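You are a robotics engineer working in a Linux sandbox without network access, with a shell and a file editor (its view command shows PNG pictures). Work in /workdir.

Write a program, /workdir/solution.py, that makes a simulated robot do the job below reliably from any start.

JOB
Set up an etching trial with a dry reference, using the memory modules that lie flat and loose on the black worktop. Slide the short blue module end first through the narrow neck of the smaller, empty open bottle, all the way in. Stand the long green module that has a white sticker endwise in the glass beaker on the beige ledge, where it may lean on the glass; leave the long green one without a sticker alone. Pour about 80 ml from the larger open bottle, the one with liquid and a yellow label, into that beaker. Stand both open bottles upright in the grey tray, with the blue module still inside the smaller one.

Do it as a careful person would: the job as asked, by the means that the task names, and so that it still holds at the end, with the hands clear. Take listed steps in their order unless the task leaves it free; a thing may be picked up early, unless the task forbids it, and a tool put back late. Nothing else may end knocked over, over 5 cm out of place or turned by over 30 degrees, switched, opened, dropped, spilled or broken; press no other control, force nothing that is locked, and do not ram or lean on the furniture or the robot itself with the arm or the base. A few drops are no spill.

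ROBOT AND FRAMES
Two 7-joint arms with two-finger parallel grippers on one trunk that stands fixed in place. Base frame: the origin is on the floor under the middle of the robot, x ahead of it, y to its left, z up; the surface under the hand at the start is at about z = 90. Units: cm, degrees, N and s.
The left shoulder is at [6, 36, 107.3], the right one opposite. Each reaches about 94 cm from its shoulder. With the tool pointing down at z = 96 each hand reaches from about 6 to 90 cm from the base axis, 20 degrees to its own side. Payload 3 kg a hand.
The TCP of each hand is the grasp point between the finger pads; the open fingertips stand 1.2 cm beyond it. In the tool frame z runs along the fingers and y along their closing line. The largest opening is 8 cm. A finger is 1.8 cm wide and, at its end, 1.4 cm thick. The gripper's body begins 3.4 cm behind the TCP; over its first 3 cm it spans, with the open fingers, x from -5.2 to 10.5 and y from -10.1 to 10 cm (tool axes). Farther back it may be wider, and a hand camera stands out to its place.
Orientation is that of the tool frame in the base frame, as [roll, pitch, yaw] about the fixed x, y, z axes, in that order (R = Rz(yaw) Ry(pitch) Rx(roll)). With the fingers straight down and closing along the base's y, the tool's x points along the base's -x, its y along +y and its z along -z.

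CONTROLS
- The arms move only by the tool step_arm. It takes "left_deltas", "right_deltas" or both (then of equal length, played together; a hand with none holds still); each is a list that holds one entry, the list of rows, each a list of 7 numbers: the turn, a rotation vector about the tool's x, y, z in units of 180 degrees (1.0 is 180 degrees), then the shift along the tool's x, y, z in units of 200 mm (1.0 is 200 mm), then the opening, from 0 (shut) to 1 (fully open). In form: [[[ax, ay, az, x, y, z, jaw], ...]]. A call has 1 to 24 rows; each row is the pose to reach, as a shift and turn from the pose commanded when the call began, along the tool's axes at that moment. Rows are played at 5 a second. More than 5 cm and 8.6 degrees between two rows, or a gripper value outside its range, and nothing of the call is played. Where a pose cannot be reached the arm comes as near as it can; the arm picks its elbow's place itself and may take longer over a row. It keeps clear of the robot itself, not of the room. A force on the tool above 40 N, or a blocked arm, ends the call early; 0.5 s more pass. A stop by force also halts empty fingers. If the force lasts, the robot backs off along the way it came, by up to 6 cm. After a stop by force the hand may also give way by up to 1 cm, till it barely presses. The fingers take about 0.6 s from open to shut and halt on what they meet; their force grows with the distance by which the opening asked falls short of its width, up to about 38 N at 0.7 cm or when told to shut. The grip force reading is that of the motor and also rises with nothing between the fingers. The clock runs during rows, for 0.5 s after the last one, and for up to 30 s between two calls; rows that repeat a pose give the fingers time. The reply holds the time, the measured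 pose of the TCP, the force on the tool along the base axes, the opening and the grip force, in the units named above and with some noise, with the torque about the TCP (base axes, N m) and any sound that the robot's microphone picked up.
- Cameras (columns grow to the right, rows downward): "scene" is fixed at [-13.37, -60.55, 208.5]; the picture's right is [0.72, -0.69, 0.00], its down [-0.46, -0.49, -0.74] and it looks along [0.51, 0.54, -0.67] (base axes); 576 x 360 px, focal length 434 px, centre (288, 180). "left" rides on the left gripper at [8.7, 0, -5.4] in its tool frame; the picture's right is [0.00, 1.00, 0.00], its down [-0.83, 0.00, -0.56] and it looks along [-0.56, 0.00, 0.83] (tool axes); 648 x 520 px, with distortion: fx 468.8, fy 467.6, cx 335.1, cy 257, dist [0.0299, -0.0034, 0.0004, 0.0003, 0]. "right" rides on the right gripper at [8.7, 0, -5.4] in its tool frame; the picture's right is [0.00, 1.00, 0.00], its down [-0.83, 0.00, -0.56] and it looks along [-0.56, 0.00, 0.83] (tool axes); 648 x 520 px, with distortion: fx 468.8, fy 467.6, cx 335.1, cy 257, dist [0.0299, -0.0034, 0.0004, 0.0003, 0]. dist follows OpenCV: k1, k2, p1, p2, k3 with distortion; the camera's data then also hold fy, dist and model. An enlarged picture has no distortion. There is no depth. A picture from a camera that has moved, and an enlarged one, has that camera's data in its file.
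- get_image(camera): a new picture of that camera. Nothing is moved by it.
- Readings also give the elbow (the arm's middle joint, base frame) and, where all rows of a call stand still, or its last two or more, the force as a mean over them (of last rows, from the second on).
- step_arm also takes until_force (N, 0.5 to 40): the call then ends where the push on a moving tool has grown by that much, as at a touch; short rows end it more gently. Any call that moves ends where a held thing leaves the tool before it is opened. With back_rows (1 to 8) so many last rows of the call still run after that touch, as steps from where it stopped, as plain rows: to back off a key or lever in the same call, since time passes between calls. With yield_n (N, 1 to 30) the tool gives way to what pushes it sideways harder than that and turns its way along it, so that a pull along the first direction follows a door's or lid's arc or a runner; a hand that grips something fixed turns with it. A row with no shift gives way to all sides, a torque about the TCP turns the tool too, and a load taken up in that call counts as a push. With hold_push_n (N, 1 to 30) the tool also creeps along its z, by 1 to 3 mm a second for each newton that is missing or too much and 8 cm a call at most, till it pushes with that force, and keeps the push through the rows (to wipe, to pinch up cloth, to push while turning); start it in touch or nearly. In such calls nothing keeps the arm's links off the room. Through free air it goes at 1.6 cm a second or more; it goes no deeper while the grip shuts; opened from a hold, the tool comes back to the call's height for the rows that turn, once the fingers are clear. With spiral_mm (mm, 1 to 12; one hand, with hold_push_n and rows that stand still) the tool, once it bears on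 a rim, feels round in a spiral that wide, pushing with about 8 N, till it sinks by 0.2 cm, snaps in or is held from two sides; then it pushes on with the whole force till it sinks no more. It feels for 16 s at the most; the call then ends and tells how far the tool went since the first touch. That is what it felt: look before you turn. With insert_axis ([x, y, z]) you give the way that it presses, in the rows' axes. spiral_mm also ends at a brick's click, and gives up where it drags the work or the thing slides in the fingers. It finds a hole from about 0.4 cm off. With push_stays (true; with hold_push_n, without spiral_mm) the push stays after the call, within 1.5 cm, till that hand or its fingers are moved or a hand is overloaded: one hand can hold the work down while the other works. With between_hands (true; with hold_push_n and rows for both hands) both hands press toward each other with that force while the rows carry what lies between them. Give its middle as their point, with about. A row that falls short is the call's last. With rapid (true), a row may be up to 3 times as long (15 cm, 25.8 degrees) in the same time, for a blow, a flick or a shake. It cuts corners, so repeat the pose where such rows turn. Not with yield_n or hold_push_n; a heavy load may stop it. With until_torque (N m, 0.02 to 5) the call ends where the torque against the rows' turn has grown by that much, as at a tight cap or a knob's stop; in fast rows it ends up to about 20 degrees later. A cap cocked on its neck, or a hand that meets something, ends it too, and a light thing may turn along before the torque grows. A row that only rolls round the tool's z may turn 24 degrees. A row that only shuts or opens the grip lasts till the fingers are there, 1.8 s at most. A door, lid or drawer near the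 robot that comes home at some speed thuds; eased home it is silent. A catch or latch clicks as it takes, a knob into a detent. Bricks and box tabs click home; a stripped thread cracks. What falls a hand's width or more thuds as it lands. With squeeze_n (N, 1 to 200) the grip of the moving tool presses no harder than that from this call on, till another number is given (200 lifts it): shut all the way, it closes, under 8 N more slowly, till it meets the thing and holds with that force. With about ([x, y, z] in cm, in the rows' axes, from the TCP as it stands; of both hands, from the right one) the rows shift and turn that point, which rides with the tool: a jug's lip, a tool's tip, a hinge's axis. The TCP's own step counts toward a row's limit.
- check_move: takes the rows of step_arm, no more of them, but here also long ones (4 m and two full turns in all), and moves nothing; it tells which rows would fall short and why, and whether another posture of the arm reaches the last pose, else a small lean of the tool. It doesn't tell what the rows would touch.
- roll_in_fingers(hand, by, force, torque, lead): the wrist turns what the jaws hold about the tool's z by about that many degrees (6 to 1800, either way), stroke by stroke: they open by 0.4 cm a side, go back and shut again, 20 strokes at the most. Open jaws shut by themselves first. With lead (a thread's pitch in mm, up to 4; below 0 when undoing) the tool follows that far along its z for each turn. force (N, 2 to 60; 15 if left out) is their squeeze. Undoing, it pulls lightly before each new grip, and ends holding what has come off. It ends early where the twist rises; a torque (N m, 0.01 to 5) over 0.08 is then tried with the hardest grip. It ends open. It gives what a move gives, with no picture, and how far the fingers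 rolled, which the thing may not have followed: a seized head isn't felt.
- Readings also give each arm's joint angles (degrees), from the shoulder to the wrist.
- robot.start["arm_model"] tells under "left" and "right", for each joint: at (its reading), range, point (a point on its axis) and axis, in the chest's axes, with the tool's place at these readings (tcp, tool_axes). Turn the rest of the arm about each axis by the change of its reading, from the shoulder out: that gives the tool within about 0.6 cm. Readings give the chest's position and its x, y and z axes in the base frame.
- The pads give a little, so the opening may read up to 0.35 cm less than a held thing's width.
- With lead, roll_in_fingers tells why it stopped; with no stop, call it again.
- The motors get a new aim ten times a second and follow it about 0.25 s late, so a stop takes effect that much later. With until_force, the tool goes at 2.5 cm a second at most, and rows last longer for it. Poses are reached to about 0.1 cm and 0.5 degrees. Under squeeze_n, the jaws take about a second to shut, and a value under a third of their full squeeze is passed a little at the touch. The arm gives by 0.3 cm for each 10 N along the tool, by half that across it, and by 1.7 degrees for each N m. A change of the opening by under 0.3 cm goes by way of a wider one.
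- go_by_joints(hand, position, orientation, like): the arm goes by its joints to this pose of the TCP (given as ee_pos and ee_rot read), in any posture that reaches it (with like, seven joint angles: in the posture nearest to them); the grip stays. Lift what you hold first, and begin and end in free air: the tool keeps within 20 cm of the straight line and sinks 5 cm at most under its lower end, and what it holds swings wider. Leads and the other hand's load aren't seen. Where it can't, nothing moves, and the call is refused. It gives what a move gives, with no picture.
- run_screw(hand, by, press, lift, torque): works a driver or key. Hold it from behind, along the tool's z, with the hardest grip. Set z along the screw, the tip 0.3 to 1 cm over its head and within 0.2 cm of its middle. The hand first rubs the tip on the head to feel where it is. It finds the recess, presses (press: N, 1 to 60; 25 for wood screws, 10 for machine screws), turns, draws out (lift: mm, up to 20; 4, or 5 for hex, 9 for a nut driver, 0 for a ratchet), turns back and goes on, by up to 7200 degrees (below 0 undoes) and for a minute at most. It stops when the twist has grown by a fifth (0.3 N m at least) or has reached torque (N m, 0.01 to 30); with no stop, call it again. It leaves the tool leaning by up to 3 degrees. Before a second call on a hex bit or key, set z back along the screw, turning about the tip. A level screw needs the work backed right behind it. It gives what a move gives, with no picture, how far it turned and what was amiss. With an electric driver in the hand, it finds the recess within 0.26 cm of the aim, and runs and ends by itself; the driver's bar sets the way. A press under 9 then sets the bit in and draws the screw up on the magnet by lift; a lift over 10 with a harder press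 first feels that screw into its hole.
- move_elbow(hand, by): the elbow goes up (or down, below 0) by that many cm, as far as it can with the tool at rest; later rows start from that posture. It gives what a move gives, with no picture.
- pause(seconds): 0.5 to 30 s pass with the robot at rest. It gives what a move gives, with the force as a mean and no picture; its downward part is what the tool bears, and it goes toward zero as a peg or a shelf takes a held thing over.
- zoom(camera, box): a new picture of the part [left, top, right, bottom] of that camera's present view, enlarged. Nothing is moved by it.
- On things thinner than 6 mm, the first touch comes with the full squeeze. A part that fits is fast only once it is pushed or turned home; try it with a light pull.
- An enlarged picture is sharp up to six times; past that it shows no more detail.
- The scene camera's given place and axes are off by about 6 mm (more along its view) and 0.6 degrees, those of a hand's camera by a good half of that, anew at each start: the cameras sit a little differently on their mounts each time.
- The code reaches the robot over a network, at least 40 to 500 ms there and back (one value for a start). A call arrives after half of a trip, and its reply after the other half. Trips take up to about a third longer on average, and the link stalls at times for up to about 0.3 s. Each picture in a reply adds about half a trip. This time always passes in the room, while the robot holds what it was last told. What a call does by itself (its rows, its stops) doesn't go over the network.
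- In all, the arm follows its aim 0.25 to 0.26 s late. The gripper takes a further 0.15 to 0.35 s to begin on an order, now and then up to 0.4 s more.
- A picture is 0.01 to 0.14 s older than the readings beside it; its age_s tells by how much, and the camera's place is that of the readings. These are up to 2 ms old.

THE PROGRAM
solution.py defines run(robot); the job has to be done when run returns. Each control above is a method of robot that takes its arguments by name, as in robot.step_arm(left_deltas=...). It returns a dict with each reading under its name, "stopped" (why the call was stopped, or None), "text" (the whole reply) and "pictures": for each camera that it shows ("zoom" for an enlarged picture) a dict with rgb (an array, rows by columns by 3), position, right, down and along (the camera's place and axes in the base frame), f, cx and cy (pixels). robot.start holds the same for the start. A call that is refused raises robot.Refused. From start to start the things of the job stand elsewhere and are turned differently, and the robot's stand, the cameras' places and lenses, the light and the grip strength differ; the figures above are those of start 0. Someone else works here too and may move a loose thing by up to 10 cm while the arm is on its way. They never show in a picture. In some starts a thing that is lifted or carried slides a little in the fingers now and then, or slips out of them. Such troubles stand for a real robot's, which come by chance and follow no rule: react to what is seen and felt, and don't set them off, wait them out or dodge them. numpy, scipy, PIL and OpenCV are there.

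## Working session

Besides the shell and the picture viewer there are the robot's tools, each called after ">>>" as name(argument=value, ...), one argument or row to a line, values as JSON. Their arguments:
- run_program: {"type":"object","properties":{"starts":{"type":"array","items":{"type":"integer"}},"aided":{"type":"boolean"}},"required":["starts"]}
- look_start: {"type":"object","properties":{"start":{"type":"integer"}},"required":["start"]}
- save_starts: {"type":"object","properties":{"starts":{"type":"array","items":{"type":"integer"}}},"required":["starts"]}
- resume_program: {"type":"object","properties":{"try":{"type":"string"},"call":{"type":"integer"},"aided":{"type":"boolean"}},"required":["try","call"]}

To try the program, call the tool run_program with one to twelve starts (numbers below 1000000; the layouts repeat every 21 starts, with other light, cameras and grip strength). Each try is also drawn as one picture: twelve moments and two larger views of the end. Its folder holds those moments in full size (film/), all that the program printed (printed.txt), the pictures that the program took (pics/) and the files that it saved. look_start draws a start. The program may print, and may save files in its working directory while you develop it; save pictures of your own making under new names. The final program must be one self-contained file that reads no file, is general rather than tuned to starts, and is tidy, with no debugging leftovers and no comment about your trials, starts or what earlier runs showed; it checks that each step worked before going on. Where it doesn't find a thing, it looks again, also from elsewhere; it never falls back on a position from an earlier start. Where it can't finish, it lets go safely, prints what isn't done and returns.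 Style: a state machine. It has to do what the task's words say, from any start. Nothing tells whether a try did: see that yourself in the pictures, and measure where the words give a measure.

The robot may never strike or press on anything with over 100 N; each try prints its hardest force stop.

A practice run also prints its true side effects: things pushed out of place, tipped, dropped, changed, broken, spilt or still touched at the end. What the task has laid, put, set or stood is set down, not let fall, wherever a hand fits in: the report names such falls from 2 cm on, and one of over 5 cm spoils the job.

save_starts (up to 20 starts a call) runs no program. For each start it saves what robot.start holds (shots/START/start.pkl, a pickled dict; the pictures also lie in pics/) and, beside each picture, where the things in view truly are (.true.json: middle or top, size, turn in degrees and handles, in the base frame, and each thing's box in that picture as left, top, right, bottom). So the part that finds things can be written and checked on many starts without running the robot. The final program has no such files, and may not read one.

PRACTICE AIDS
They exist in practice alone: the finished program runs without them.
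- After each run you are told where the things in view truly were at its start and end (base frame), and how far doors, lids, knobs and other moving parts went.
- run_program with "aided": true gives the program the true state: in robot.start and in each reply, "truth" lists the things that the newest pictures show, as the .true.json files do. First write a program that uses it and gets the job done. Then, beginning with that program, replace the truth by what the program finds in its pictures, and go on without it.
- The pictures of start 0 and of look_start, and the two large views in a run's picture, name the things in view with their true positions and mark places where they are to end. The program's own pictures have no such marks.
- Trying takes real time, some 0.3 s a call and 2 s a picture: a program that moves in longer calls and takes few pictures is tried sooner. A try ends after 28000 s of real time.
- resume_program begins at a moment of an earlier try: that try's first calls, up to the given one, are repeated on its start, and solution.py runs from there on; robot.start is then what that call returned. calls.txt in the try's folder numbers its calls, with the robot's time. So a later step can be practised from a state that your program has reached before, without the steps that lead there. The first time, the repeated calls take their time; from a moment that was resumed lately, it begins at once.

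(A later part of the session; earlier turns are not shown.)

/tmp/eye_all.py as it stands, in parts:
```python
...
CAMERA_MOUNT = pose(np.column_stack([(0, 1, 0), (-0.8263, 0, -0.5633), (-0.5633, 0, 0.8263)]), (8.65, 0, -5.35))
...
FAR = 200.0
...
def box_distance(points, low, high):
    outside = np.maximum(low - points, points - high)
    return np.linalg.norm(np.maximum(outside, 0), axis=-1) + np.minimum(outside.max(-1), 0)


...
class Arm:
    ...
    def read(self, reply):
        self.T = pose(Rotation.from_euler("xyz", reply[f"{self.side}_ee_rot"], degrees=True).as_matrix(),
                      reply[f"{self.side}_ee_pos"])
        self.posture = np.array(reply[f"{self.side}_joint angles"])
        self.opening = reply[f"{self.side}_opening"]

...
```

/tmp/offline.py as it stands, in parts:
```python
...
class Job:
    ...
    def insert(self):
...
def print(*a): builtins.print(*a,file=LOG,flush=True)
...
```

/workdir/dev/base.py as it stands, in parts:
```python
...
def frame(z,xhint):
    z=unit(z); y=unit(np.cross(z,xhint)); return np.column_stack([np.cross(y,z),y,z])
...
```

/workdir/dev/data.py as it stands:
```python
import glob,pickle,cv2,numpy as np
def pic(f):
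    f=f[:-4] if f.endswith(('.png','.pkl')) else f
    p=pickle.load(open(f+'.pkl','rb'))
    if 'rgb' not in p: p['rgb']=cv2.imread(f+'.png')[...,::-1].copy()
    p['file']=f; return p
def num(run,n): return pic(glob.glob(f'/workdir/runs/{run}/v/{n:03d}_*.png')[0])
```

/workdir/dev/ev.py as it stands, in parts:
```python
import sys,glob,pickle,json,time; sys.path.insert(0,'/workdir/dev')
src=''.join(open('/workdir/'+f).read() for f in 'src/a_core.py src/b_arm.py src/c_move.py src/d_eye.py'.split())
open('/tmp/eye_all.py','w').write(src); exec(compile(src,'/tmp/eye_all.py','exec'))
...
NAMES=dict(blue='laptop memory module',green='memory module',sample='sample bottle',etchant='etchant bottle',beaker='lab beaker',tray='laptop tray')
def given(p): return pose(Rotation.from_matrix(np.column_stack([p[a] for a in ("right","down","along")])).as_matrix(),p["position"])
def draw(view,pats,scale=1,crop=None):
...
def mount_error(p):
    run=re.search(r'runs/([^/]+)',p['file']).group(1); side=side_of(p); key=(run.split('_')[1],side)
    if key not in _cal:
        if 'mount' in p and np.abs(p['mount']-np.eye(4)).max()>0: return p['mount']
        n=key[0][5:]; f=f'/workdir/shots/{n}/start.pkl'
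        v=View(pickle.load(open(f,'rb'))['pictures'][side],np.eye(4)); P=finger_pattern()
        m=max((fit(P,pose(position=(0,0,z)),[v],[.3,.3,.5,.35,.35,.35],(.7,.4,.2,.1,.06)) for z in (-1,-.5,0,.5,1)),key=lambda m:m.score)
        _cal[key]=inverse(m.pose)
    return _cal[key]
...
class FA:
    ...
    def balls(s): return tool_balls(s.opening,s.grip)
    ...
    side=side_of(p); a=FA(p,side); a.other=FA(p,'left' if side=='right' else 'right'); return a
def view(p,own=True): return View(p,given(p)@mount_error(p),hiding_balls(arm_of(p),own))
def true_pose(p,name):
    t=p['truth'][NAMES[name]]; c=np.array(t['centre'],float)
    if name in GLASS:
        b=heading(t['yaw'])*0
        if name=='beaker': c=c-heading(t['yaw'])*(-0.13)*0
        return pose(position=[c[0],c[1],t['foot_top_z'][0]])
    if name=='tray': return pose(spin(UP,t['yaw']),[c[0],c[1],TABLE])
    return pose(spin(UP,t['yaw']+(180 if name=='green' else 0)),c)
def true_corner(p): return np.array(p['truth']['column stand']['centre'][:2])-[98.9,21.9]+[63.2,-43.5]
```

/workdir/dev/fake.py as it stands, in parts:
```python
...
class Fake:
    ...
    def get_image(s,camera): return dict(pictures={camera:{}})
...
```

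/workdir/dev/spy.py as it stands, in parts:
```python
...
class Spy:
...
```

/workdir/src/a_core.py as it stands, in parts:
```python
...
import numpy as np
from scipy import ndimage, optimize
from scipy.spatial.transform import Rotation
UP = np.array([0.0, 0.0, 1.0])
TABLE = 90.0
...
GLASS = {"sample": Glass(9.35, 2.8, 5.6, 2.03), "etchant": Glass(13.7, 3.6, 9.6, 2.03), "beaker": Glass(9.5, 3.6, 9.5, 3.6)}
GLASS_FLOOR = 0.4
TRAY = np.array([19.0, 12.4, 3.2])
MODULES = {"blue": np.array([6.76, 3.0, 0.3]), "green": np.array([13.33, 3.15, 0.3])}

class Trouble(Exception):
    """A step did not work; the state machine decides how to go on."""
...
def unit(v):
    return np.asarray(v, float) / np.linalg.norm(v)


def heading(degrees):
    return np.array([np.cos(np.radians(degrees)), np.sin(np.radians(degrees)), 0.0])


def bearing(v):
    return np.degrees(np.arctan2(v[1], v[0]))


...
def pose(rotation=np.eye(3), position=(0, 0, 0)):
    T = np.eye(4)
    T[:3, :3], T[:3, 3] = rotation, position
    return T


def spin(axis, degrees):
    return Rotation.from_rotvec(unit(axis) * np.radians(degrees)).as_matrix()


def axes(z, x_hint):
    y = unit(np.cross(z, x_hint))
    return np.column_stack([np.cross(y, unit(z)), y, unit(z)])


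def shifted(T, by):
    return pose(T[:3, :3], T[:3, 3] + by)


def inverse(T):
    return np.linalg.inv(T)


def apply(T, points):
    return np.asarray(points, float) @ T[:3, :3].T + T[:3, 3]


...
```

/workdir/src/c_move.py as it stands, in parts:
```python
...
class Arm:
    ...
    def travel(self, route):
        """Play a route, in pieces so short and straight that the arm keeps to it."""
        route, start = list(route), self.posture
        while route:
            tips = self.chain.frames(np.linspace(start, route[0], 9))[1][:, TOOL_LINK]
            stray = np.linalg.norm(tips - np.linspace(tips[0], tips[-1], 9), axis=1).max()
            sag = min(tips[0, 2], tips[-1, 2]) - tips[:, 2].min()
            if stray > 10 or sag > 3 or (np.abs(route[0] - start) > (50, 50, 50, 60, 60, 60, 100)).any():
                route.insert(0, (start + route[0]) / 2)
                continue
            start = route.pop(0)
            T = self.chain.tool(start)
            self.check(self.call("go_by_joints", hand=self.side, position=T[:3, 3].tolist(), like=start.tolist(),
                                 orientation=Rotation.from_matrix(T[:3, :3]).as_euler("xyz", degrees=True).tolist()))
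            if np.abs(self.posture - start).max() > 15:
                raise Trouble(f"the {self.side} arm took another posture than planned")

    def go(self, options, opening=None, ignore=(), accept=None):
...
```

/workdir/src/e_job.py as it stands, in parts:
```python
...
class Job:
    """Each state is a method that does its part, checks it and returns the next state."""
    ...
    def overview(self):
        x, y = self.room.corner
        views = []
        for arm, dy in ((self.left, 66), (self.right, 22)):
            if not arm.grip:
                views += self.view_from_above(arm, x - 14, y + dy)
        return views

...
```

View /workdir/viz/a.png

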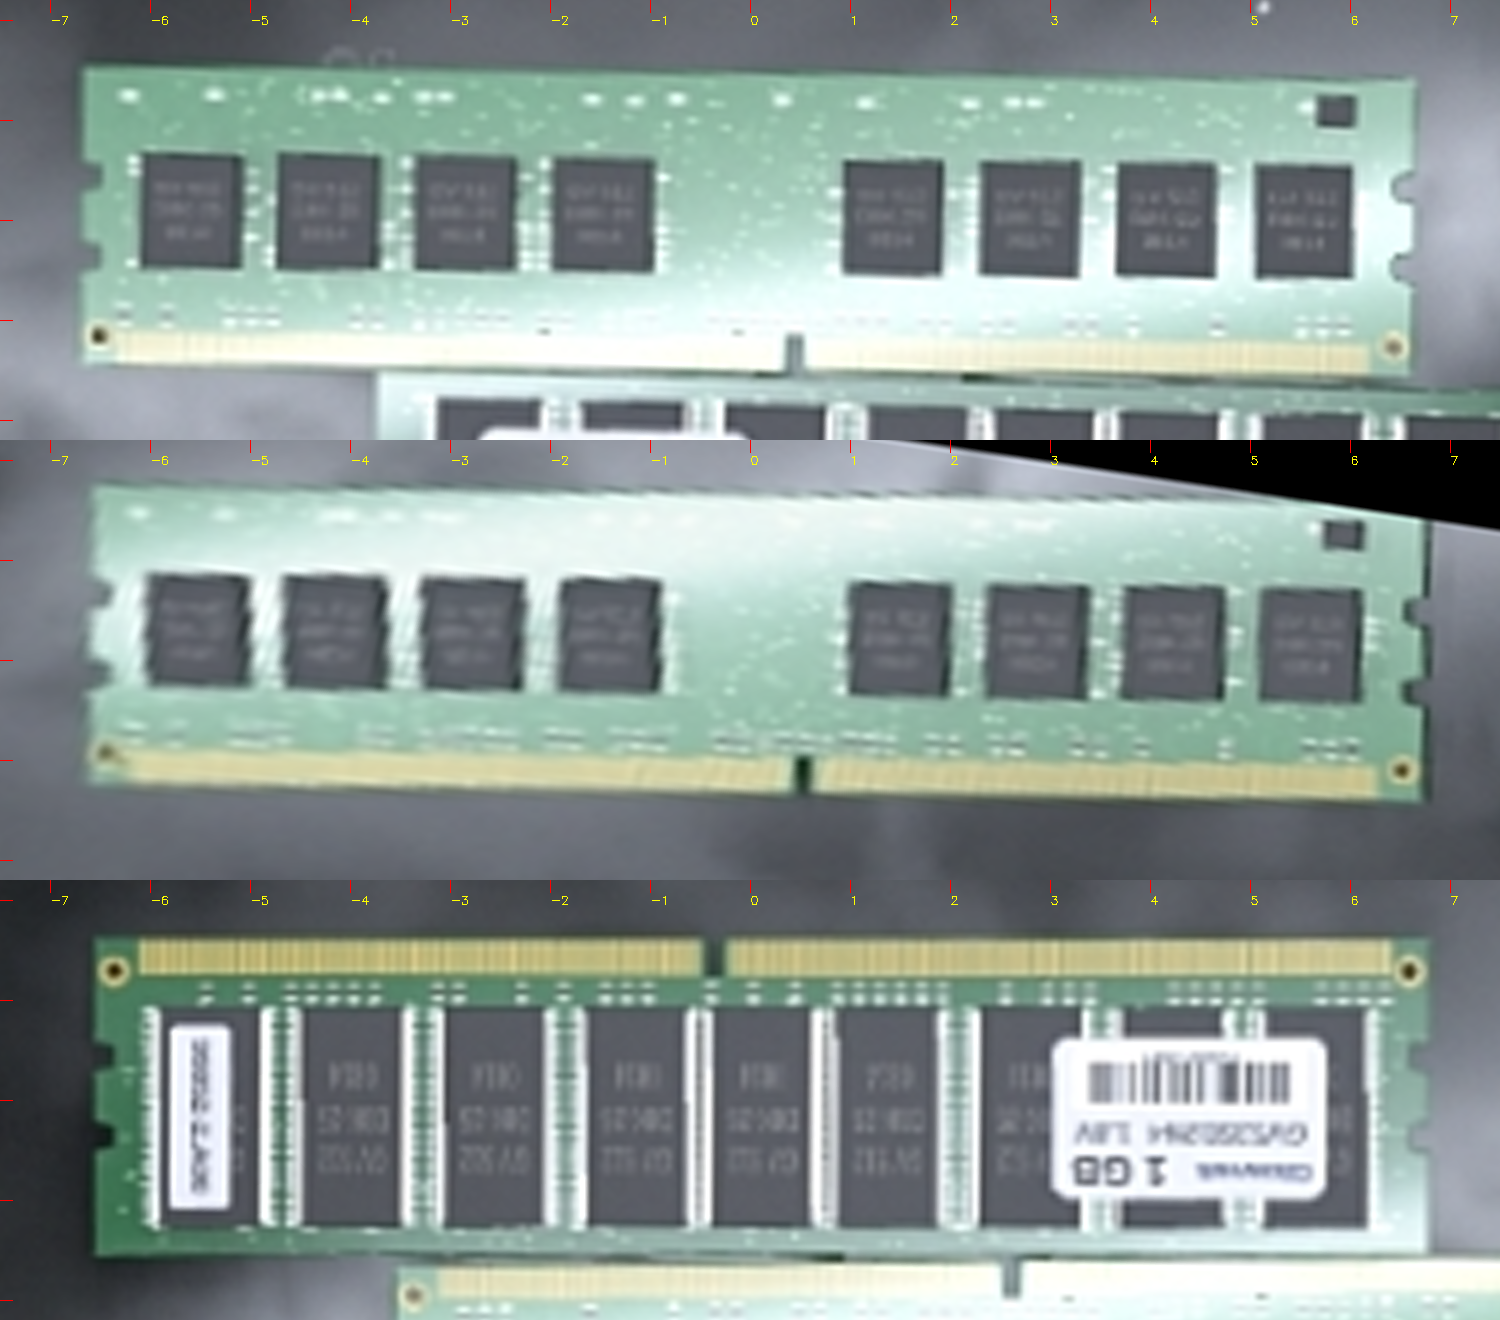

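```bash
cd /workdir; cp src/d_eye.py old/d_eye_v1.py; python - <<'E'
s=open('src/a_core.py').read()
s=s.replace('from scipy import ndimage, optimize','from scipy import ndimage')
s=s.replace('TRAY = np.array([19.0, 12.4, 3.2])','TRAY = np.array([19.5, 12.9, 3.2])')
s=s.replace('''MODULES = {"blue": np.array([6.76, 3.0, 0.3]), "green": np.array([13.33, 3.15, 0.3])}''','''MODULES = {"blue": np.array([6.76, 3.0, 0.3]), "green": np.array([13.33, 3.15, 0.3]),
           "plain": np.array([13.33, 3.0, 0.2])}''')
open('src/a_core.py','w').write(s)
E
cat > src/d_eye.py <<'E'


# ---------------------------------------------------------------- pictures

class View:
    """One picture of a hand camera, with the camera's true pose and what the robot itself hides."""

    def __init__(self, picture, camera, hiding=(), arm=None):
        self.rgb, self.arm = picture["rgb"], arm
        self.camera, self.position, self.hiding = camera, camera[:3, 3], hiding
        self.focal = np.array([picture["f"], picture.get("fy", picture["f"])])
        self.centre = np.array([picture["cx"], picture["cy"]]) - 0.5
        self.distortion = picture.get("dist", np.zeros(5))
        self.blurred = {}
        self.free_depth = np.full(self.rgb.shape[:2], FAR, np.float32)
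        for *centre, radius in sorted(hiding, key=lambda ball: -self.depth(ball[:3])):
            depth = self.depth(centre)
            if depth > max(radius, 0.7 * np.linalg.norm(centre - self.position)):
                cv2.circle(self.free_depth, self.project(centre).astype(int).tolist(),
                           int(radius * self.focal[0] / depth), float(depth), -1)

    def depth(self, points):
        return (points - self.position) @ self.camera[:3, 2]

    def project(self, points):
        local = (points - self.position) @ self.camera[:3, :3]
        x, y = np.moveaxis(np.clip(local[..., :2] / np.maximum(local[..., 2:], 0.1), -1, 1), -1, 0)
        k1, k2, p1, p2, k3 = self.distortion
        r = x * x + y * y
        gain = 1 + r * (k1 + r * (k2 + r * k3))
        bent = x * gain + 2 * p1 * x * y + p2 * (r + 2 * x * x), y * gain + p1 * (r + 2 * y * y) + 2 * p2 * x * y
        return np.stack(bent, -1) * self.focal + self.centre

    def pixel_size(self, point):
        return np.linalg.norm(point - self.position) / self.focal[0]

    def levels(self, points, blur=0.6):
        """Log colour at a two-dimensional array of points; NaN where they are not seen."""
        blur = max(0.6, round(blur * 2) / 2)
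        if blur not in self.blurred:
            self.blurred[blur] = np.log(cv2.GaussianBlur(self.rgb.astype(np.float32), (0, 0), blur) + 14)
        pixels = self.project(points).astype(np.float32)
        levels = cv2.remap(self.blurred[blur], pixels, None, cv2.INTER_LINEAR, borderMode=cv2.BORDER_REPLICATE)
        levels[cv2.remap(self.free_depth, pixels, None, cv2.INTER_NEAREST) < np.abs(self.depth(points))] = np.nan
        return levels

    def share_seen(self, points):
        return np.isfinite(self.levels(np.array([points]))).mean()

    def enlarged(self, point, radius):
        """A new, enlarged picture of what lies round a point. The arm must not have moved since."""
        size = np.array(self.rgb.shape[1::-1])
        half = size * np.clip(radius / self.pixel_size(point) / size[1], 1 / 12, 1 / 2)
        middle = np.clip(self.project(point), half, size - half)
        box = np.r_[middle - half, middle + half].round().astype(int).tolist()
        picture = self.arm.robot.zoom(camera=self.arm.side, box=box)["pictures"]["zoom"]
        return View(picture, self.camera, self.hiding, self.arm)


def hiding_balls(arm):
    """The other arm with its load, and the arm's own fingers: what stands in its camera's way."""
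    centres, radii = arm.other.chain.balls(arm.other.posture, arm.other.balls())
    fingers = [(x, side * (arm.opening / 2 + 0.7 + max(0, -z)), z)
               for x in (-0.4, 0.3) for side in (1, -1) for z in (0.6, 0, -0.8, -1.6)]
    return np.vstack([np.c_[centres[0], radii * 0.9], np.c_[apply(arm.T, fingers), np.full(len(fingers), 0.75)]])


def take_picture(arm):
    return arm.robot.get_image(camera=arm.side)["pictures"][arm.side]


def take_view(arm):
    picture = take_picture(arm)
    turn = Rotation.from_matrix(np.column_stack([picture[axis] for axis in ("right", "down", "along")]))
    return View(picture, pose(turn.as_matrix(), picture["position"]) @ arm.mount_error, hiding_balls(arm), arm)


# ---------------------------------------------------------------- what things look like

RISE, STEP, DARK_LINE = range(3)   # brighter along the normal; a change either way; darker than both sides


class Pattern:
    """Points on a thing's edges, each with a tangent, a normal and a kind of edge."""

    def __init__(self, parts, width, contrast):
        rows = np.vstack(parts)
        self.points, self.tangents, self.normals = rows[:, 0:3], rows[:, 3:6], rows[:, 6:9]
        self.kinds = rows[:, 9].astype(int)
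        self.width = width          # how far to either side of an edge its two colours are compared
        self.contrast = contrast    # the log contrast that counts as a clear edge


def line(start, end, normal, kind, spacing):
    count = max(1, round(np.linalg.norm(np.subtract(end, start)) / spacing))
    points = np.linspace(start, end, 2 * count + 1)[1::2]
    return np.c_[points, np.tile([*unit(np.subtract(end, start)), *normal, kind], (count, 1))]


def rectangle(xs, ys, z, kind, spacing, outwards=1, corner=0.0):
    sides = [line((x, ys[0] + corner, z), (x, ys[1] - corner, z), (sign * outwards, 0, 0), kind, spacing)
             for x, sign in zip(xs, (-1, 1))]
    sides += [line((xs[0] + corner, y, z), (xs[1] - corner, y, z), (0, sign * outwards, 0), kind, spacing)
              for y, sign in zip(ys, (-1, 1))]
    return np.vstack(sides)


def ring(radius, z, count):
    return np.array([[*(heading(a) * radius + UP * z), *heading(a + 90), *heading(a), DARK_LINE]
                     for a in np.arange(count) * 360 / count])


def inside(points, xs, ys):
    """How far points of a plane lie inside a rectangle."""
    return -box_distance(points[..., :2], np.array([xs[0], ys[0]]), np.array([xs[1], ys[1]]))


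# The face of each module: its dark chips and white stickers, as ranges of x and y.
Face = namedtuple("Face", "chips stickers")
FACES = {
    "blue": Face([((x - 0.53, x + 0.53), ys) for x in (-2.45, -0.81, 0.9, 2.46) for ys in ((0.41, 1.13), (-0.78, -0.05))],
                 [((-1.46, 1.17), (-1.02, 0.61))]),
    "green": Face([((x - 0.51, x + 0.51), (-1.3, 0.88)) for x in (-5.5, -4.1, -2.7, -1.3, -0.05, 1.2, 2.6, 4.02, 5.44)],
                  [((2.84, 5.58), (-1.02, 0.6)), ((-5.91, -5.31), (-1.1, 0.7))]),
    "plain": Face([((side * x - 0.5, side * x + 0.5), (-0.62, 0.52)) for x in (1.44, 2.81, 4.17, 5.55) for side in (1, -1)],
                  []),
}


def module_pattern(name):
    """The board's outline, its chips where no sticker covers them, and the stickers."""
    length, width, thickness = MODULES[name]
    edges = np.vstack([rectangle(*chip, thickness / 2, RISE, 0.8) for chip in FACES[name].chips])
    for sticker in FACES[name].stickers:
        edges = edges[inside(edges, *sticker) < -0.12]
    labels = [rectangle(*sticker, thickness / 2, RISE, 0.35, -1, 0.1) for sticker in FACES[name].stickers]
    outline = rectangle((-length / 2, length / 2), (-width / 2, width / 2), 0.04, STEP, 0.6)
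    return Pattern([outline, edges, *labels], 0.07, 0.35)


def module_shades(name, points):
    """The log brightness of a module's face at points of its plane, above that of its chips."""
    shades = np.where(points[..., 1] > MODULES[name][1] / 2 - 0.35, 0.9, 0.55)
    for areas, shade in zip(FACES[name], (0, 1.1)):
        for area in areas:
            shades[inside(points, *area) > 0] = shade
    return shades


def finger_pattern():
    """The borders between the open white fingers and their black pads, in the camera's frame."""
    parts = []
    for side in (1, -1):
        tip, heel, back, end = np.array([(0.9, 4.925, 0.98), (0.9, 4.952, -0.62),
                                         (0.7, 4.795, -0.62), (-0.5, 4.795, -0.62)]) * (1, side, 1)
        parts += [line(tip, heel, (0, side, 0), RISE, 0.1), line(back, end, (0, side, 0), RISE, 0.15),
                  line(tip - (0, side * 0.6, 0), tip + (0, side * 0.4, 0), (0, 0, 1), STEP, 0.2)]
    rows = np.vstack(parts)
    to_camera = inverse(CAMERA_MOUNT)
    rows[:, :3] = apply(to_camera, rows[:, :3])
    rows[:, 3:9] = (rows[:, 3:9].reshape(-1, 3) @ to_camera[:3, :3].T).reshape(-1, 6)
    return Pattern([rows], 0.04, 0.4)


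PATTERNS = {
    "tray": Pattern([rectangle((-9.75, 9.75), (-6.45, 6.45), TRAY[2], STEP, 1.2, corner=1),
                     rectangle((-9.27, 9.27), (-5.97, 5.97), TRAY[2], RISE, 1.2, corner=1)], 0.14, 0.2),
    "beaker": Pattern([ring(3.38, 9.5, 64)], 0.25, 0.25),
    "etchant": Pattern([ring(1.9, 13.7, 48)], 0.22, 0.25),
    "sample": Pattern([ring(1.9, 9.35, 48)], 0.22, 0.25),
    **{name: module_pattern(name) for name in MODULES},
}


# ---------------------------------------------------------------- matching

Match = namedtuple("Match", "score pose")


def edge_contrast(behind, middle, ahead, kind):
    """How strongly the three colours across an edge show that kind of edge."""
    if kind == DARK_LINE:
        contrast = np.minimum(ahead, behind) - middle
    else:
        contrast = ahead - behind if kind == RISE else np.abs(ahead - behind)
    return np.maximum(np.maximum(contrast[..., 0], contrast[..., 1]), contrast[..., 2])


def snap_edges(pattern, T, view, reach):
    """For each edge point the offset to the best edge near it in the picture, and how clear that is."""
    points, normals = apply(T, pattern.points), pattern.normals @ T[:3, :3].T
    pixel = view.pixel_size(points.mean(0))
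    width = max(pattern.width, pixel * (2.2 if DARK_LINE in pattern.kinds else 1.2))
    offsets = np.linspace(-reach, reach, 21)
    behind, middle, ahead = (view.levels(points[:, None] + (offsets + side)[:, None] * normals[:, None],
                                         0.4 * width / pixel) for side in (-width, 0, width))
    contrast = np.choose(pattern.kinds[:, None], [edge_contrast(behind, middle, ahead, kind) for kind in range(3)])
    best = (np.nan_to_num(contrast) * np.exp(-0.5 * (offsets / reach) ** 2)).argmax(1)
    clearness = np.clip(contrast[np.arange(len(best)), best] / pattern.contrast, 0, 1)
    return offsets[best], clearness * (np.abs(offsets[best]) < reach)


def fit(pattern, start, view, spread, reaches):
    """Move a pattern onto the edges in a picture, in passes that each look so far for them.

    spread: how far the pose may be off along and about each of its own axes. The score is the
    mean clearness of the edges that are in view; it is lowered if less than half of them are.
    """
    scale = np.array(spread) * np.repeat([1, np.pi / 180], 3)
    pixel = view.pixel_size(apply(start, pattern.points).mean(0))
    change, T = np.zeros(6), start
    for reach in reaches:
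        offsets, clearness = snap_edges(pattern, T, view, reach)
        rays = pattern.points + offsets[:, None] * pattern.normals - apply(inverse(T), view.position)
        across = np.cross(rays, pattern.tangents)
        across /= np.linalg.norm(across, axis=1, keepdims=True)
        noise = max(pixel, reach / 4)
        rows = np.c_[across, np.cross(pattern.points, across)] * scale / noise
        misses, step = offsets * (across * pattern.normals).sum(1) / noise, np.zeros(6)
        for _ in range(4):
            trusted = rows.T * np.nan_to_num(clearness) / (1 + (misses - rows @ step) ** 2)
            step = np.linalg.solve(trusted @ rows + np.eye(6), trusted @ misses - change)
        change = change + step
        T = start @ pose(Rotation.from_rotvec((change * scale)[3:]).as_matrix(), (change * scale)[:3])
    clearness = snap_edges(pattern, T, view, max(0.07, pixel))[1]
    return Match(np.nansum(clearness) / max(np.isfinite(clearness).sum(), len(clearness) / 2), T)


def best_of(matches):
    return max(matches, key=lambda match: match.score, default=Match(0, None))


def plane_grid(low, high, cell, z):
    xs, ys = np.meshgrid(np.arange(low[0], high[0], cell), np.arange(low[1], high[1], cell), indexing="ij")
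    return np.dstack([xs, ys, np.full(xs.shape, z)])


def peaks(scores, yaws, places, least):
    """Matches at the highest points of a stack of score maps, one map for each yaw."""
    best = scores.max(0)
    tops = np.argwhere((best == ndimage.maximum_filter(best, 9)) & (best > least))
    matches = [Match(best[i, j], pose(spin(UP, yaws[scores[:, i, j].argmax()]), places[i, j])) for i, j in tops]
    return sorted(matches, key=lambda match: -match.score)


def sweep_edges(name, view, low, high):
    """Try a standing thing's pattern at every place between two corners, and at every yaw."""
    pattern, cell, directions = PATTERNS[name], 0.16, 24
    yaws = range(0, 180, 4) if name == "tray" else [0]
    margin = int(np.linalg.norm(pattern.points[:, :2], axis=1).max() / cell) + 2
    places = plane_grid(low - margin * cell, high + margin * cell, cell, TABLE)
    rim = view.levels(places + UP * pattern.points[0, 2], 0.5 * cell / view.pixel_size(places.mean((0, 1))))
    places = places[margin:-margin, margin:-margin]
    responses = {}
    for kind in set(pattern.kinds):
        contrasts = []
        for direction in range(directions):
            dx, dy, _ = heading(direction * 360 / directions) * pattern.width / cell * 1.1
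            behind, ahead = (cv2.warpAffine(rim, np.array([[1, 0, side * dy], [0, 1, side * dx]]), rim.shape[1::-1],
                                            borderMode=cv2.BORDER_REPLICATE) for side in (1, -1))
            contrasts.append(np.clip(np.nan_to_num(edge_contrast(behind, rim, ahead, kind)) / pattern.contrast, 0, 1))
        responses[kind] = contrasts - np.roll(contrasts, directions // 4, axis=0) / 2   # clutter shows all ways
    scores = np.zeros((len(yaws), *places.shape[:2]), np.float32)
    for total, yaw in zip(scores, yaws):
        cells = np.round(pattern.points @ spin(UP, yaw).T / cell).astype(int) + margin
        turned = np.round((bearing(pattern.normals.T) + yaw) * directions / 360).astype(int) % directions
        for (i, j, _), direction, kind in zip(cells, turned, pattern.kinds):
            total += responses[kind][direction, i:i + total.shape[0], j:j + total.shape[1]]
    return peaks(scores / len(pattern.points), yaws, places, 0.12)


def sweep_face(name, view, low, high):
    """Correlate a flat module's face with the picture at every place between two corners, and at every yaw."""
    cell, yaws = 0.15, range(0, 360, 5)
    length, width, thickness = MODULES[name]
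    places = plane_grid(low, high, cell, TABLE + thickness / 2)
    levels = view.levels(places + UP * 0.2, 0.5 * cell / view.pixel_size(places.mean((0, 1)))).max(2)
    levels = np.nan_to_num(levels - 4.5)
    offsets = plane_grid((-47 * cell,) * 2, (47.5 * cell,) * 2, cell, 0)
    scores = []
    for yaw in yaws:
        local = offsets @ spin(UP, yaw)
        mask = inside(local, (-length / 2, length / 2), (-width / 2, width / 2)) > 0.05
        shades = module_shades(name, local)
        template = (shades - shades[mask].mean()) / shades[mask].std()
        mean, square, likeness = (cv2.filter2D(image, -1, (kernel * mask / mask.sum()).astype(np.float32))
                                  for image, kernel in ((levels, 1), (levels ** 2, 1), (levels, template)))
        scores.append(likeness / np.sqrt(square - mean ** 2 + 0.01))
    return peaks(np.array(scores), yaws, places, 0.3)
E
cat > /tmp/s.py <<'E'
import sys; sys.path.insert(0,'dev')
from ev import *
fs=[f'runs/011_start{s}/sv_{c}' for s in (1,3,4,6,7,8,9,10,12) for c in 'LR']+[f[:-4] for f in sorted(glob.glob('runs/013_start0/v/*survey*.png'))]
for f in fs:
    p=pic(f); v=view(p); c=true_corner(p); out=[]
    for name in sys.argv[1:]:
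        if NAMES[name] not in p['truth']: continue
        T=true_pose(p,name); seen=v.share_seen(apply(T,PATTERNS[name].points))
        t=time.time()
        m=(sweep_face if name in MODULES else sweep_edges)(name,v,c+((-10,20) if name in MODULES else (-31,0)),c+((22,60) if name in MODULES else (8,95)))
        d=[np.linalg.norm((x.pose-T)[:2,3]) for x in m]; k=next((i for i,x in enumerate(d) if x<.8),None); w=next((x.score for x,e in zip(m,d) if e>2),0)
        out.append('%s %.1f %s/%.2f'%(name[:2],seen,'#%d %.2f'%(k,m[k].score) if k is not None else '-- ----',w))
    print(f[5:].replace('start',''),' | '.join(out),'%.1fs'%(time.time()-t))
E
sed -i 's/fit(P,pose(position=(0,0,z)),\[v\],/fit(P,pose(position=(0,0,z)),v,/; s/hiding_balls(arm_of(p),own)/hiding_balls(arm_of(p))/; s/tray=.laptop tray.)/tray="laptop tray",plain="plain")/; s/(180 if name==.green. else 0)/(180 if name in("green","plain") else 0)/' dev/ev.py
OMP_NUM_THREADS=1 timeout 550 python -u /tmp/s.py tray beaker etchant sample blue green
```

```text
011_1/sv_L tr 0.8 #0 0.69/0.48 | be 1.0 #0 0.62/0.24 | et 1.0 #1 0.54/0.91 | sa 0.0 -- ----/0.39 | bl 0.9 #0 0.74/0.58 | gr 0.8 #49 0.41/0.53 3.0s
011_1/sv_R tr 0.8 #0 0.62/0.51 | be 0.0 -- ----/0.22 | et 0.0 -- ----/0.35 | sa 1.0 #0 0.60/0.24 | bl 1.0 #0 0.63/0.55 | gr 1.0 #0 0.53/0.52 2.9s
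011_3/sv_L tr 0.4 -- ----/0.40 | be 1.0 #0 0.57/0.19 | et 1.0 #1 0.41/0.57 | sa 0.0 -- ----/0.34 | bl 1.0 #0 0.77/0.59 | gr 1.0 #1 0.51/0.52 3.2s
011_3/sv_R tr 0.9 #0 0.70/0.40 | be 1.0 #0 0.64/0.18 | et 0.0 -- ----/0.55 | sa 1.0 #0 0.41/0.36 | bl 1.0 #0 0.59/0.53 | gr 1.0 #1 0.51/0.52 3.1s
011_4/sv_L tr 0.4 #28 0.29/0.43 | be 1.0 #0 0.49/0.23 | et 1.0 -- ----/0.50 | sa 0.0 -- ----/0.35 | bl 0.0 -- ----/0.55 | gr 0.1 -- ----/0.56 3.2s
011_4/sv_R tr 0.9 #0 0.73/0.45 | be 1.0 #0 0.52/0.23 | et 0.0 -- ----/0.70 | sa 1.0 #0 0.51/0.36 | bl 1.0 #0 0.65/0.57 | gr 1.0 #0 0.50/0.49 3.1s
011_6/sv_L tr 1.0 #0 0.78/0.55 | be 1.0 #0 0.78/0.18 | et 1.0 #0 0.46/0.36 | sa 0.0 -- ----/0.30 | bl 0.0 -- ----/0.51 | gr 0.0 -- ----/0.52 3.1s
011_6/sv_R tr 1.0 #0 0.78/0.62 | be 0.0 -- ----/0.22 | et 0.0 -- ----/0.30 | sa 1.0 #0 0.49/0.23 | bl 0.1 -- ----/0.53 | gr 0.0 -- ----/0.52 3.1s
011_7/sv_L tr 1.0 #0 0.92/0.52 | be 1.0 #0 0.52/0.21 | et 1.0 #1 0.53/0.56 | sa 0.0 -- ----/0.39 | bl 1.0 #0 0.77/0.59 | gr 1.0 #3 0.49/0.54 3.2s
011_7/sv_R tr 0.8 #1 0.67/0.50 | be 0.0 -- ----/0.18 | et 0.0 -- ----/0.41 | sa 1.0 #0 0.40/0.35 | bl 1.0 #0 0.74/0.56 | gr 1.0 #1 0.49/0.50 3.2s
011_8/sv_L tr 1.0 #0 0.92/0.58 | be 1.0 #0 0.60/0.20 | et 1.0 #1 0.58/0.71 | sa 0.0 -- ----/0.34 | bl 1.0 #0 0.77/0.58 | gr 1.0 #2 0.49/0.49 3.3s
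011_8/sv_R tr 0.7 #1 0.61/0.66 | be 1.0 #0 0.59/0.17 | et 0.0 -- ----/0.75 | sa 1.0 #0 0.57/0.40 | bl 1.0 #0 0.75/0.55 | gr 1.0 #0 0.52/0.49 3.0s
011_9/sv_L tr 0.6 #0 0.42/0.41 | be 0.4 #0 0.22/0.18 | et 1.0 #1 0.38/0.60 | sa 0.0 -- ----/0.31 | bl 0.9 #0 0.74/0.57 | gr 0.8 #24 0.44/0.56 3.3s
011_9/sv_R tr 0.8 #0 0.60/0.58 | be 1.0 #0 0.63/0.20 | et 0.0 -- ----/0.50 | sa 1.0 #0 0.41/0.37 | bl 1.0 #0 0.64/0.56 | gr 1.0 -- ----/0.52 3.0s
011_10/sv_L tr 0.9 #0 0.74/0.55 | be 1.0 #0 0.52/0.25 | et 1.0 #1 0.41/0.60 | sa 0.0 -- ----/0.39 | bl 1.0 #0 0.75/0.58 | gr 1.0 #4 0.47/0.49 3.0s
011_10/sv_R tr 1.0 #0 0.80/0.45 | be 0.0 -- ----/0.16 | et 0.0 -- ----/0.22 | sa 1.0 #0 0.36/0.23 | bl 1.0 #0 0.71/0.55 | gr 1.0 #2 0.49/0.53 3.1s
011_12/sv_L tr 0.6 #0 0.52/0.44 | be 1.0 #0 0.70/0.29 | et 1.0 #1 0.49/0.54 | sa 0.0 -- ----/0.43 | bl 1.0 #0 0.76/0.59 | gr 1.0 #2 0.50/0.51 3.5s
011_12/sv_R tr 0.8 #1 0.62/0.43 | be 0.0 -- ----/0.18 | et 0.0 -- ----/0.43 | sa 1.0 #0 0.58/0.36 | bl 1.0 #0 0.61/0.52 | gr 1.0 #0 0.53/0.52 3.1s
013_0/v/015_survey_l tr 0.3 #52 0.27/0.41 | be 1.0 #0 0.54/0.19 | et 1.0 #0 0.61/0.60 | sa 0.0 -- ----/0.32 | bl 1.0 #0 0.78/0.59 | gr 1.0 #1 0.50/0.50 3.1s
013_0/v/018_survey_r tr 1.0 #0 0.72/0.45 | be 1.0 #0 0.53/0.19 | et 0.0 -- ----/0.55 | sa 1.0 #0 0.41/0.33 | bl 1.0 #0 0.76/0.57 | gr 1.0 #0 0.51/0.48 3.1s
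013_0/v/055_survey_l tr 0.3 #38 0.29/0.40 | be 1.0 #0 0.54/0.20 | et 1.0 #0 0.62/0.58 | sa 0.0 -- ----/0.33 | bl 0.0 -- ----/0.61 | gr 1.0 #0 0.69/0.50 3.2s
013_0/v/060_survey_r tr 1.0 #0 0.74/0.44 | be 1.0 #0 0.58/0.21 | et 0.0 -- ----/0.63 | sa 1.0 #0 0.42/0.33 | bl 1.0 -- ----/0.58 | gr 1.0 #0 0.71/0.48 3.3s
013_0/v/097_survey_l tr 0.1 -- ----/0.42 | be 0.5 #0 0.20/0.20 | et 1.0 #0 0.58/0.41 | sa 0.0 -- ----/0.28 | bl 0.0 -- ----/0.59 | gr 0.7 -- ----/0.49 3.1s
013_0/v/102_survey_r tr 1.0 #0 0.73/0.45 | be 1.0 #0 0.50/0.21 | et 0.0 -- ----/0.39 | sa 1.0 #0 0.43/0.25 | bl 1.0 -- ----/0.51 | gr 1.0 -- ----/0.48 3.2s
013_0/v/153_survey_l tr 0.3 #31 0.31/0.42 | be 1.0 #0 0.52/0.18 | et 0.0 -- ----/0.32 | sa 0.0 -- ----/0.24 | bl 0.0 -- ----/0.54 | gr 1.0 -- ----/0.56 3.0s
013_0/v/155_survey_r tr 1.0 #0 0.75/0.45 | be 1.0 #0 0.47/0.25 | et 1.0 #0 0.43/0.37 | sa 1.0 #0 0.44/0.28 | bl 1.0 -- ----/0.51 | gr 1.0 #37 0.37/0.47 3.1s
```

```bash
cd /workdir; cat >> src/d_eye.py <<'E'


# ---------------------------------------------------------------- finding things

SURE = {"tray": 0.6, "beaker": 0.45, "etchant": 0.45, "sample": 0.45, "blue": 0.6, "green": 0.6, "plain": 0.6}


def calibrate(arm, picture):
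    """Work out from the open fingers how the camera really sits on the hand."""
    view = View(picture, np.eye(4))
    match = best_of(fit(finger_pattern(), pose(position=(0, 0, z)), view, (0.3, 0.3, 0.5, 0.35, 0.35, 0.35),
                        (0.7, 0.4, 0.2, 0.1, 0.06)) for z in (-1, -0.5, 0, 0.5, 1))
    if match.score < 0.6:
        raise Trouble(f"the {arm.side} camera does not see its fingers clearly")
    arm.mount_error = inverse(match.pose)


def find_corner(views):
    """Where the bright ledge ends at the black worktop, and that at the white wall; None if not seen."""
    cell, low = 0.25, np.array([35.0, -85.0])
    ground = np.array([view.levels(plane_grid(low, (115, 45), cell, TABLE), 1.5)[..., 0] for view in views])

    def darkening(levels, least_length):
        drop = np.clip((levels[:, :-8] - levels[:, 8:]) / 0.7, -1, 1)
        clear = np.nansum(drop, (0, 2)) / np.maximum(np.isfinite(drop).sum((0, 2)), least_length / cell)
        near = np.arange(len(clear))[max(0, clear.argmax() - 9):clear.argmax() + 10]
        return near[clear[near] >= 0.93 * clear.max()].mean() + 4 if clear.max() > 0.5 else None

    i = darkening(ground, 30)
    j = i and darkening(ground[:, int(i) + 8:int(i) + 72, :240].transpose(0, 2, 1), 8)
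    return j and low + np.array([i, j]) * cell


def refine(name, view, guess, doubt=0.6):
    """The best fit of a standing or lying thing, from a guess that is right to about the doubt."""
    spread = (1, 1, 0.05, 0, 0, 0) if name in GLASS else (1, 1, 0.15, 1, 1, 5)
    starts = [guess] + [shifted(guess, heading(a) * doubt) for a in range(0, 360, 90)]
    return best_of(fit(PATTERNS[name], start, view, spread, (0.5, 0.3, 0.15, 0.1)) for start in starts)
E
cat > dev/x7.py <<'E'

def run(robot):
    global SPY,JOB
    SPY=Spy(robot); job=JOB=Job(SPY); STATE[0]='o'
    try:
        for arm in job.arms: calibrate(arm,take_picture(arm) if 0 else robot.start['pictures'][arm.side])
        job.room.corner=c=find_corner([take_view(arm) for arm in job.arms]); print('corner',c)
        STATE[0]='survey'; views=job.overview()
        for v in views:
            spots=[]
            for name,k in (('beaker',1),('etchant',2),('sample',2),('blue',2)):
                m=(sweep_face if name in MODULES else sweep_edges)(name,v,c+((-10,20) if name in MODULES else (-31,0)),c+((22,60) if name in MODULES else (8,95)))
                for x in m[:k]:
                    P=apply(x.pose,PATTERNS[name].points).mean(0); uv=v.project(P)
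                    if x.score>.3 and all(np.linalg.norm(uv-s)>15 for s in spots):
                        spots.append(uv); STATE[0]='z'+name; v.enlarged(P,9 if name in MODULES else 6)
    except Exception: print(traceback.format_exc())
    print('END real %.0f'%(time.time()-SPY.t0))
E
python - <<'E'
s=open('/workdir/src/e_job.py').read()
s=s.replace('''            if np.abs(self.posture''','''            if np.abs(self.posture''')
open('/workdir/src/e_job.py','w').write(s)
s=open('/workdir/src/c_move.py').read()
s=s.replace('''            if np.abs(self.posture - start).max() > 15:
                raise Trouble(f"the {self.side} arm took another posture than planned")
''','''            if np.abs(self.posture - start).max() > 15:
                print("  POSTURE", self.posture.round(), start.round())
''')
open('/workdir/src/c_move.py','w').write(s)
E
cat src/a_core.py src/b_arm.py src/c_move.py src/d_eye.py src/e_job.py dev/spy.py dev/x7.py > solution.py; python -c "import ast;ast.parse(open('solution.py').read())"; cat runs/012_start6/log.txt | head -30
```

```text
REF [  22.    7.   25.  100.  -38.   60. -104.] [ -2. -60.   2. 131.  -2.  87. -91.] True go_by_joints was refused: it found no way there; nothing moved
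REF [  22.    7.   25.  100.  -38.   60. -104.] [ -2. -60.   2. 131.  -2.  87. -91.] False go_by_joints was refused: it found no way there; nothing moved
3 go_by_joints left {} t 30.5  [34.56, 36.39, 132.24] F [-0.6, -0.1, -0.4]  open 8.01 0.1 q [0, -55, 1, 131, -3, 87, -90] 
OK  [  22.    7.   25.  100.  -38.   60. -104.] [ -2. -55.   2. 131.  -2.  87. -91.] 2.0
4 go_by_joints left {} t 33.3  [56.73, -5.62, 118.58] F [0.4, -0.1, 0.2]  open 8.01 0.1 q [22, 7, 25, 100, -38, 60, -104] 
OK  [  0. -55.   1. 131.  -3.  87. -90.] [  22.    7.   25.  100.  -38.   60. -104.] 0.5
5 go_by_joints left {} t 35.8  [36.57, 36.49, 129.71] F [0.3, 0.3, -0.1]  open 8.01 0.2 q [-3, -50, 3, 131, -2, 87, -92] 
OK  [  22.    7.   25.  100.  -38.   60. -104.] [ -2. -50.   2. 131.  -2.  87. -91.] 1.0
6 go_by_joints left {} t 38.3  [56.69, -5.62, 118.6] F [0.8, -0.5, 0.3]  open 8.01 0.1 q [22, 7, 26, 100, -38, 60, -104] 
OK  [ -3. -50.   3. 131.  -2.  87. -92.] [  22.    7.   25.  100.  -38.   60. -104.] 1.1
REF [  22.    7.   26.  100.  -38.   60. -104.] [ 13. -60.   2. 131.  -2.  87. -91.] True go_by_joints was refused: it found no way there; nothing moved
REF [  22.    7.   26.  100.  -38.   60. -104.] [ -2. -60.   2. 116.  -2.  87. -91.] True go_by_joints was refused: it found no way there; nothing moved
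REF [  22.    7.   26.  100.  -38.   60. -104.] [ -2. -60.   2. 131.  -2.  87. -61.] True go_by_joints was refused: it found no way there; nothing moved
10 go_by_joints left {} t 41.3  [39.86, 32.34, 134.74] F [-0.2, 0.2, -0.4]  open 8.01 0.0 q [3, -47, 6, 125, -9, 82, -94] 
OK  [  22.    7.   26.  100.  -38.   60. -104.] [  3. -47.   7. 125.  -9.  82. -94.] 0.2
11 go_by_joints left {} t 43.7  [56.74, -5.61, 118.53] F [-0.7, 0.0, 0.0]  open 8.01 0.0 q [21, 7, 26, 100, -39, 60, -104] 
OK  [  3. -47.   6. 125.  -9.  82. -94.] [  22.    7.   25.  100.  -38.   60. -104.] 1.2
12 go_by_joints left {} t 45.5  [50.16, 21.54, 131.85] F [0.0, 0.1, -1.1]  open 8.01 0.0 q [12, -26, 12, 116, -21, 74, -97] 
OK  [  21.    7.   26.  100.  -39.   60. -104.] [ 10. -26.  13. 116. -20.  74. -98.] 1.5
13 go_by_joints left {} t 47.4  [56.74, -5.58, 118.57] F [1.5, 0.0, 0.6]  open 8.01 0.1 q [21, 7, 26, 100, -38, 60, -104] 
OK  [ 12. -26.  12. 116. -21.  74. -97.] [  22.    7.   25.  100.  -38.   60. -104.] 1.1
14 go_by_joints left {} t 49.4  [50.18, 21.61, 131.87] F [-0.4, 0.0, -0.7]  open 8.01 0.0 q [12, -26, 12, 116, -21, 74, -97] 
OK  [  21.    7.   26.  100.  -38.   60. -104.] [ 10. -26.  13. 116. -20.  74. -98.] 1.6
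REF [ 12. -26.  12. 116. -21.  74. -97.] [ -2. -60.   2. 131.  -2.  87. -91.] True go_by_joints was refused: it found no way there; nothing moved
16 go_by_joints left {} t 53.4  [52.43, 12.75, 125.15] F [0.4, -0.4, -0.4]  open 8.01 0.0 q [16, -7, 10, 100, 1, 87, 26] 
OK  [ 12. -26.  12. 116. -21.  74. -97.] [ 20.  -7.   6. 100.   1.  87.  26.] 3.9
17 go_by_joints left {} t 58.2  [40.93, 23.67, 139.23] F [0.3, -0.1, -0.3]  open 8.01 0.0 q [44, -47, -9, 122, -27, 75, -144] 
OK  [ 16.  -7.  10. 100.   1.  87.  26.] [  78.  -54.  -22.  120.  -48.   90. -128.] 33.9
18 go_by_joints left {} t 60.0  [40.93, 23.66, 139.23] F [-0.7, 0.2, 1.0]  open 8.01 0.1 q [78, -54, -22, 120, -48, 90, -128] 
OK  [  44.  -47.   -9.  122.  -27.   75. -144.] [  78.  -54.  -22.  120.  -48.   90. -128.] 0.5
```

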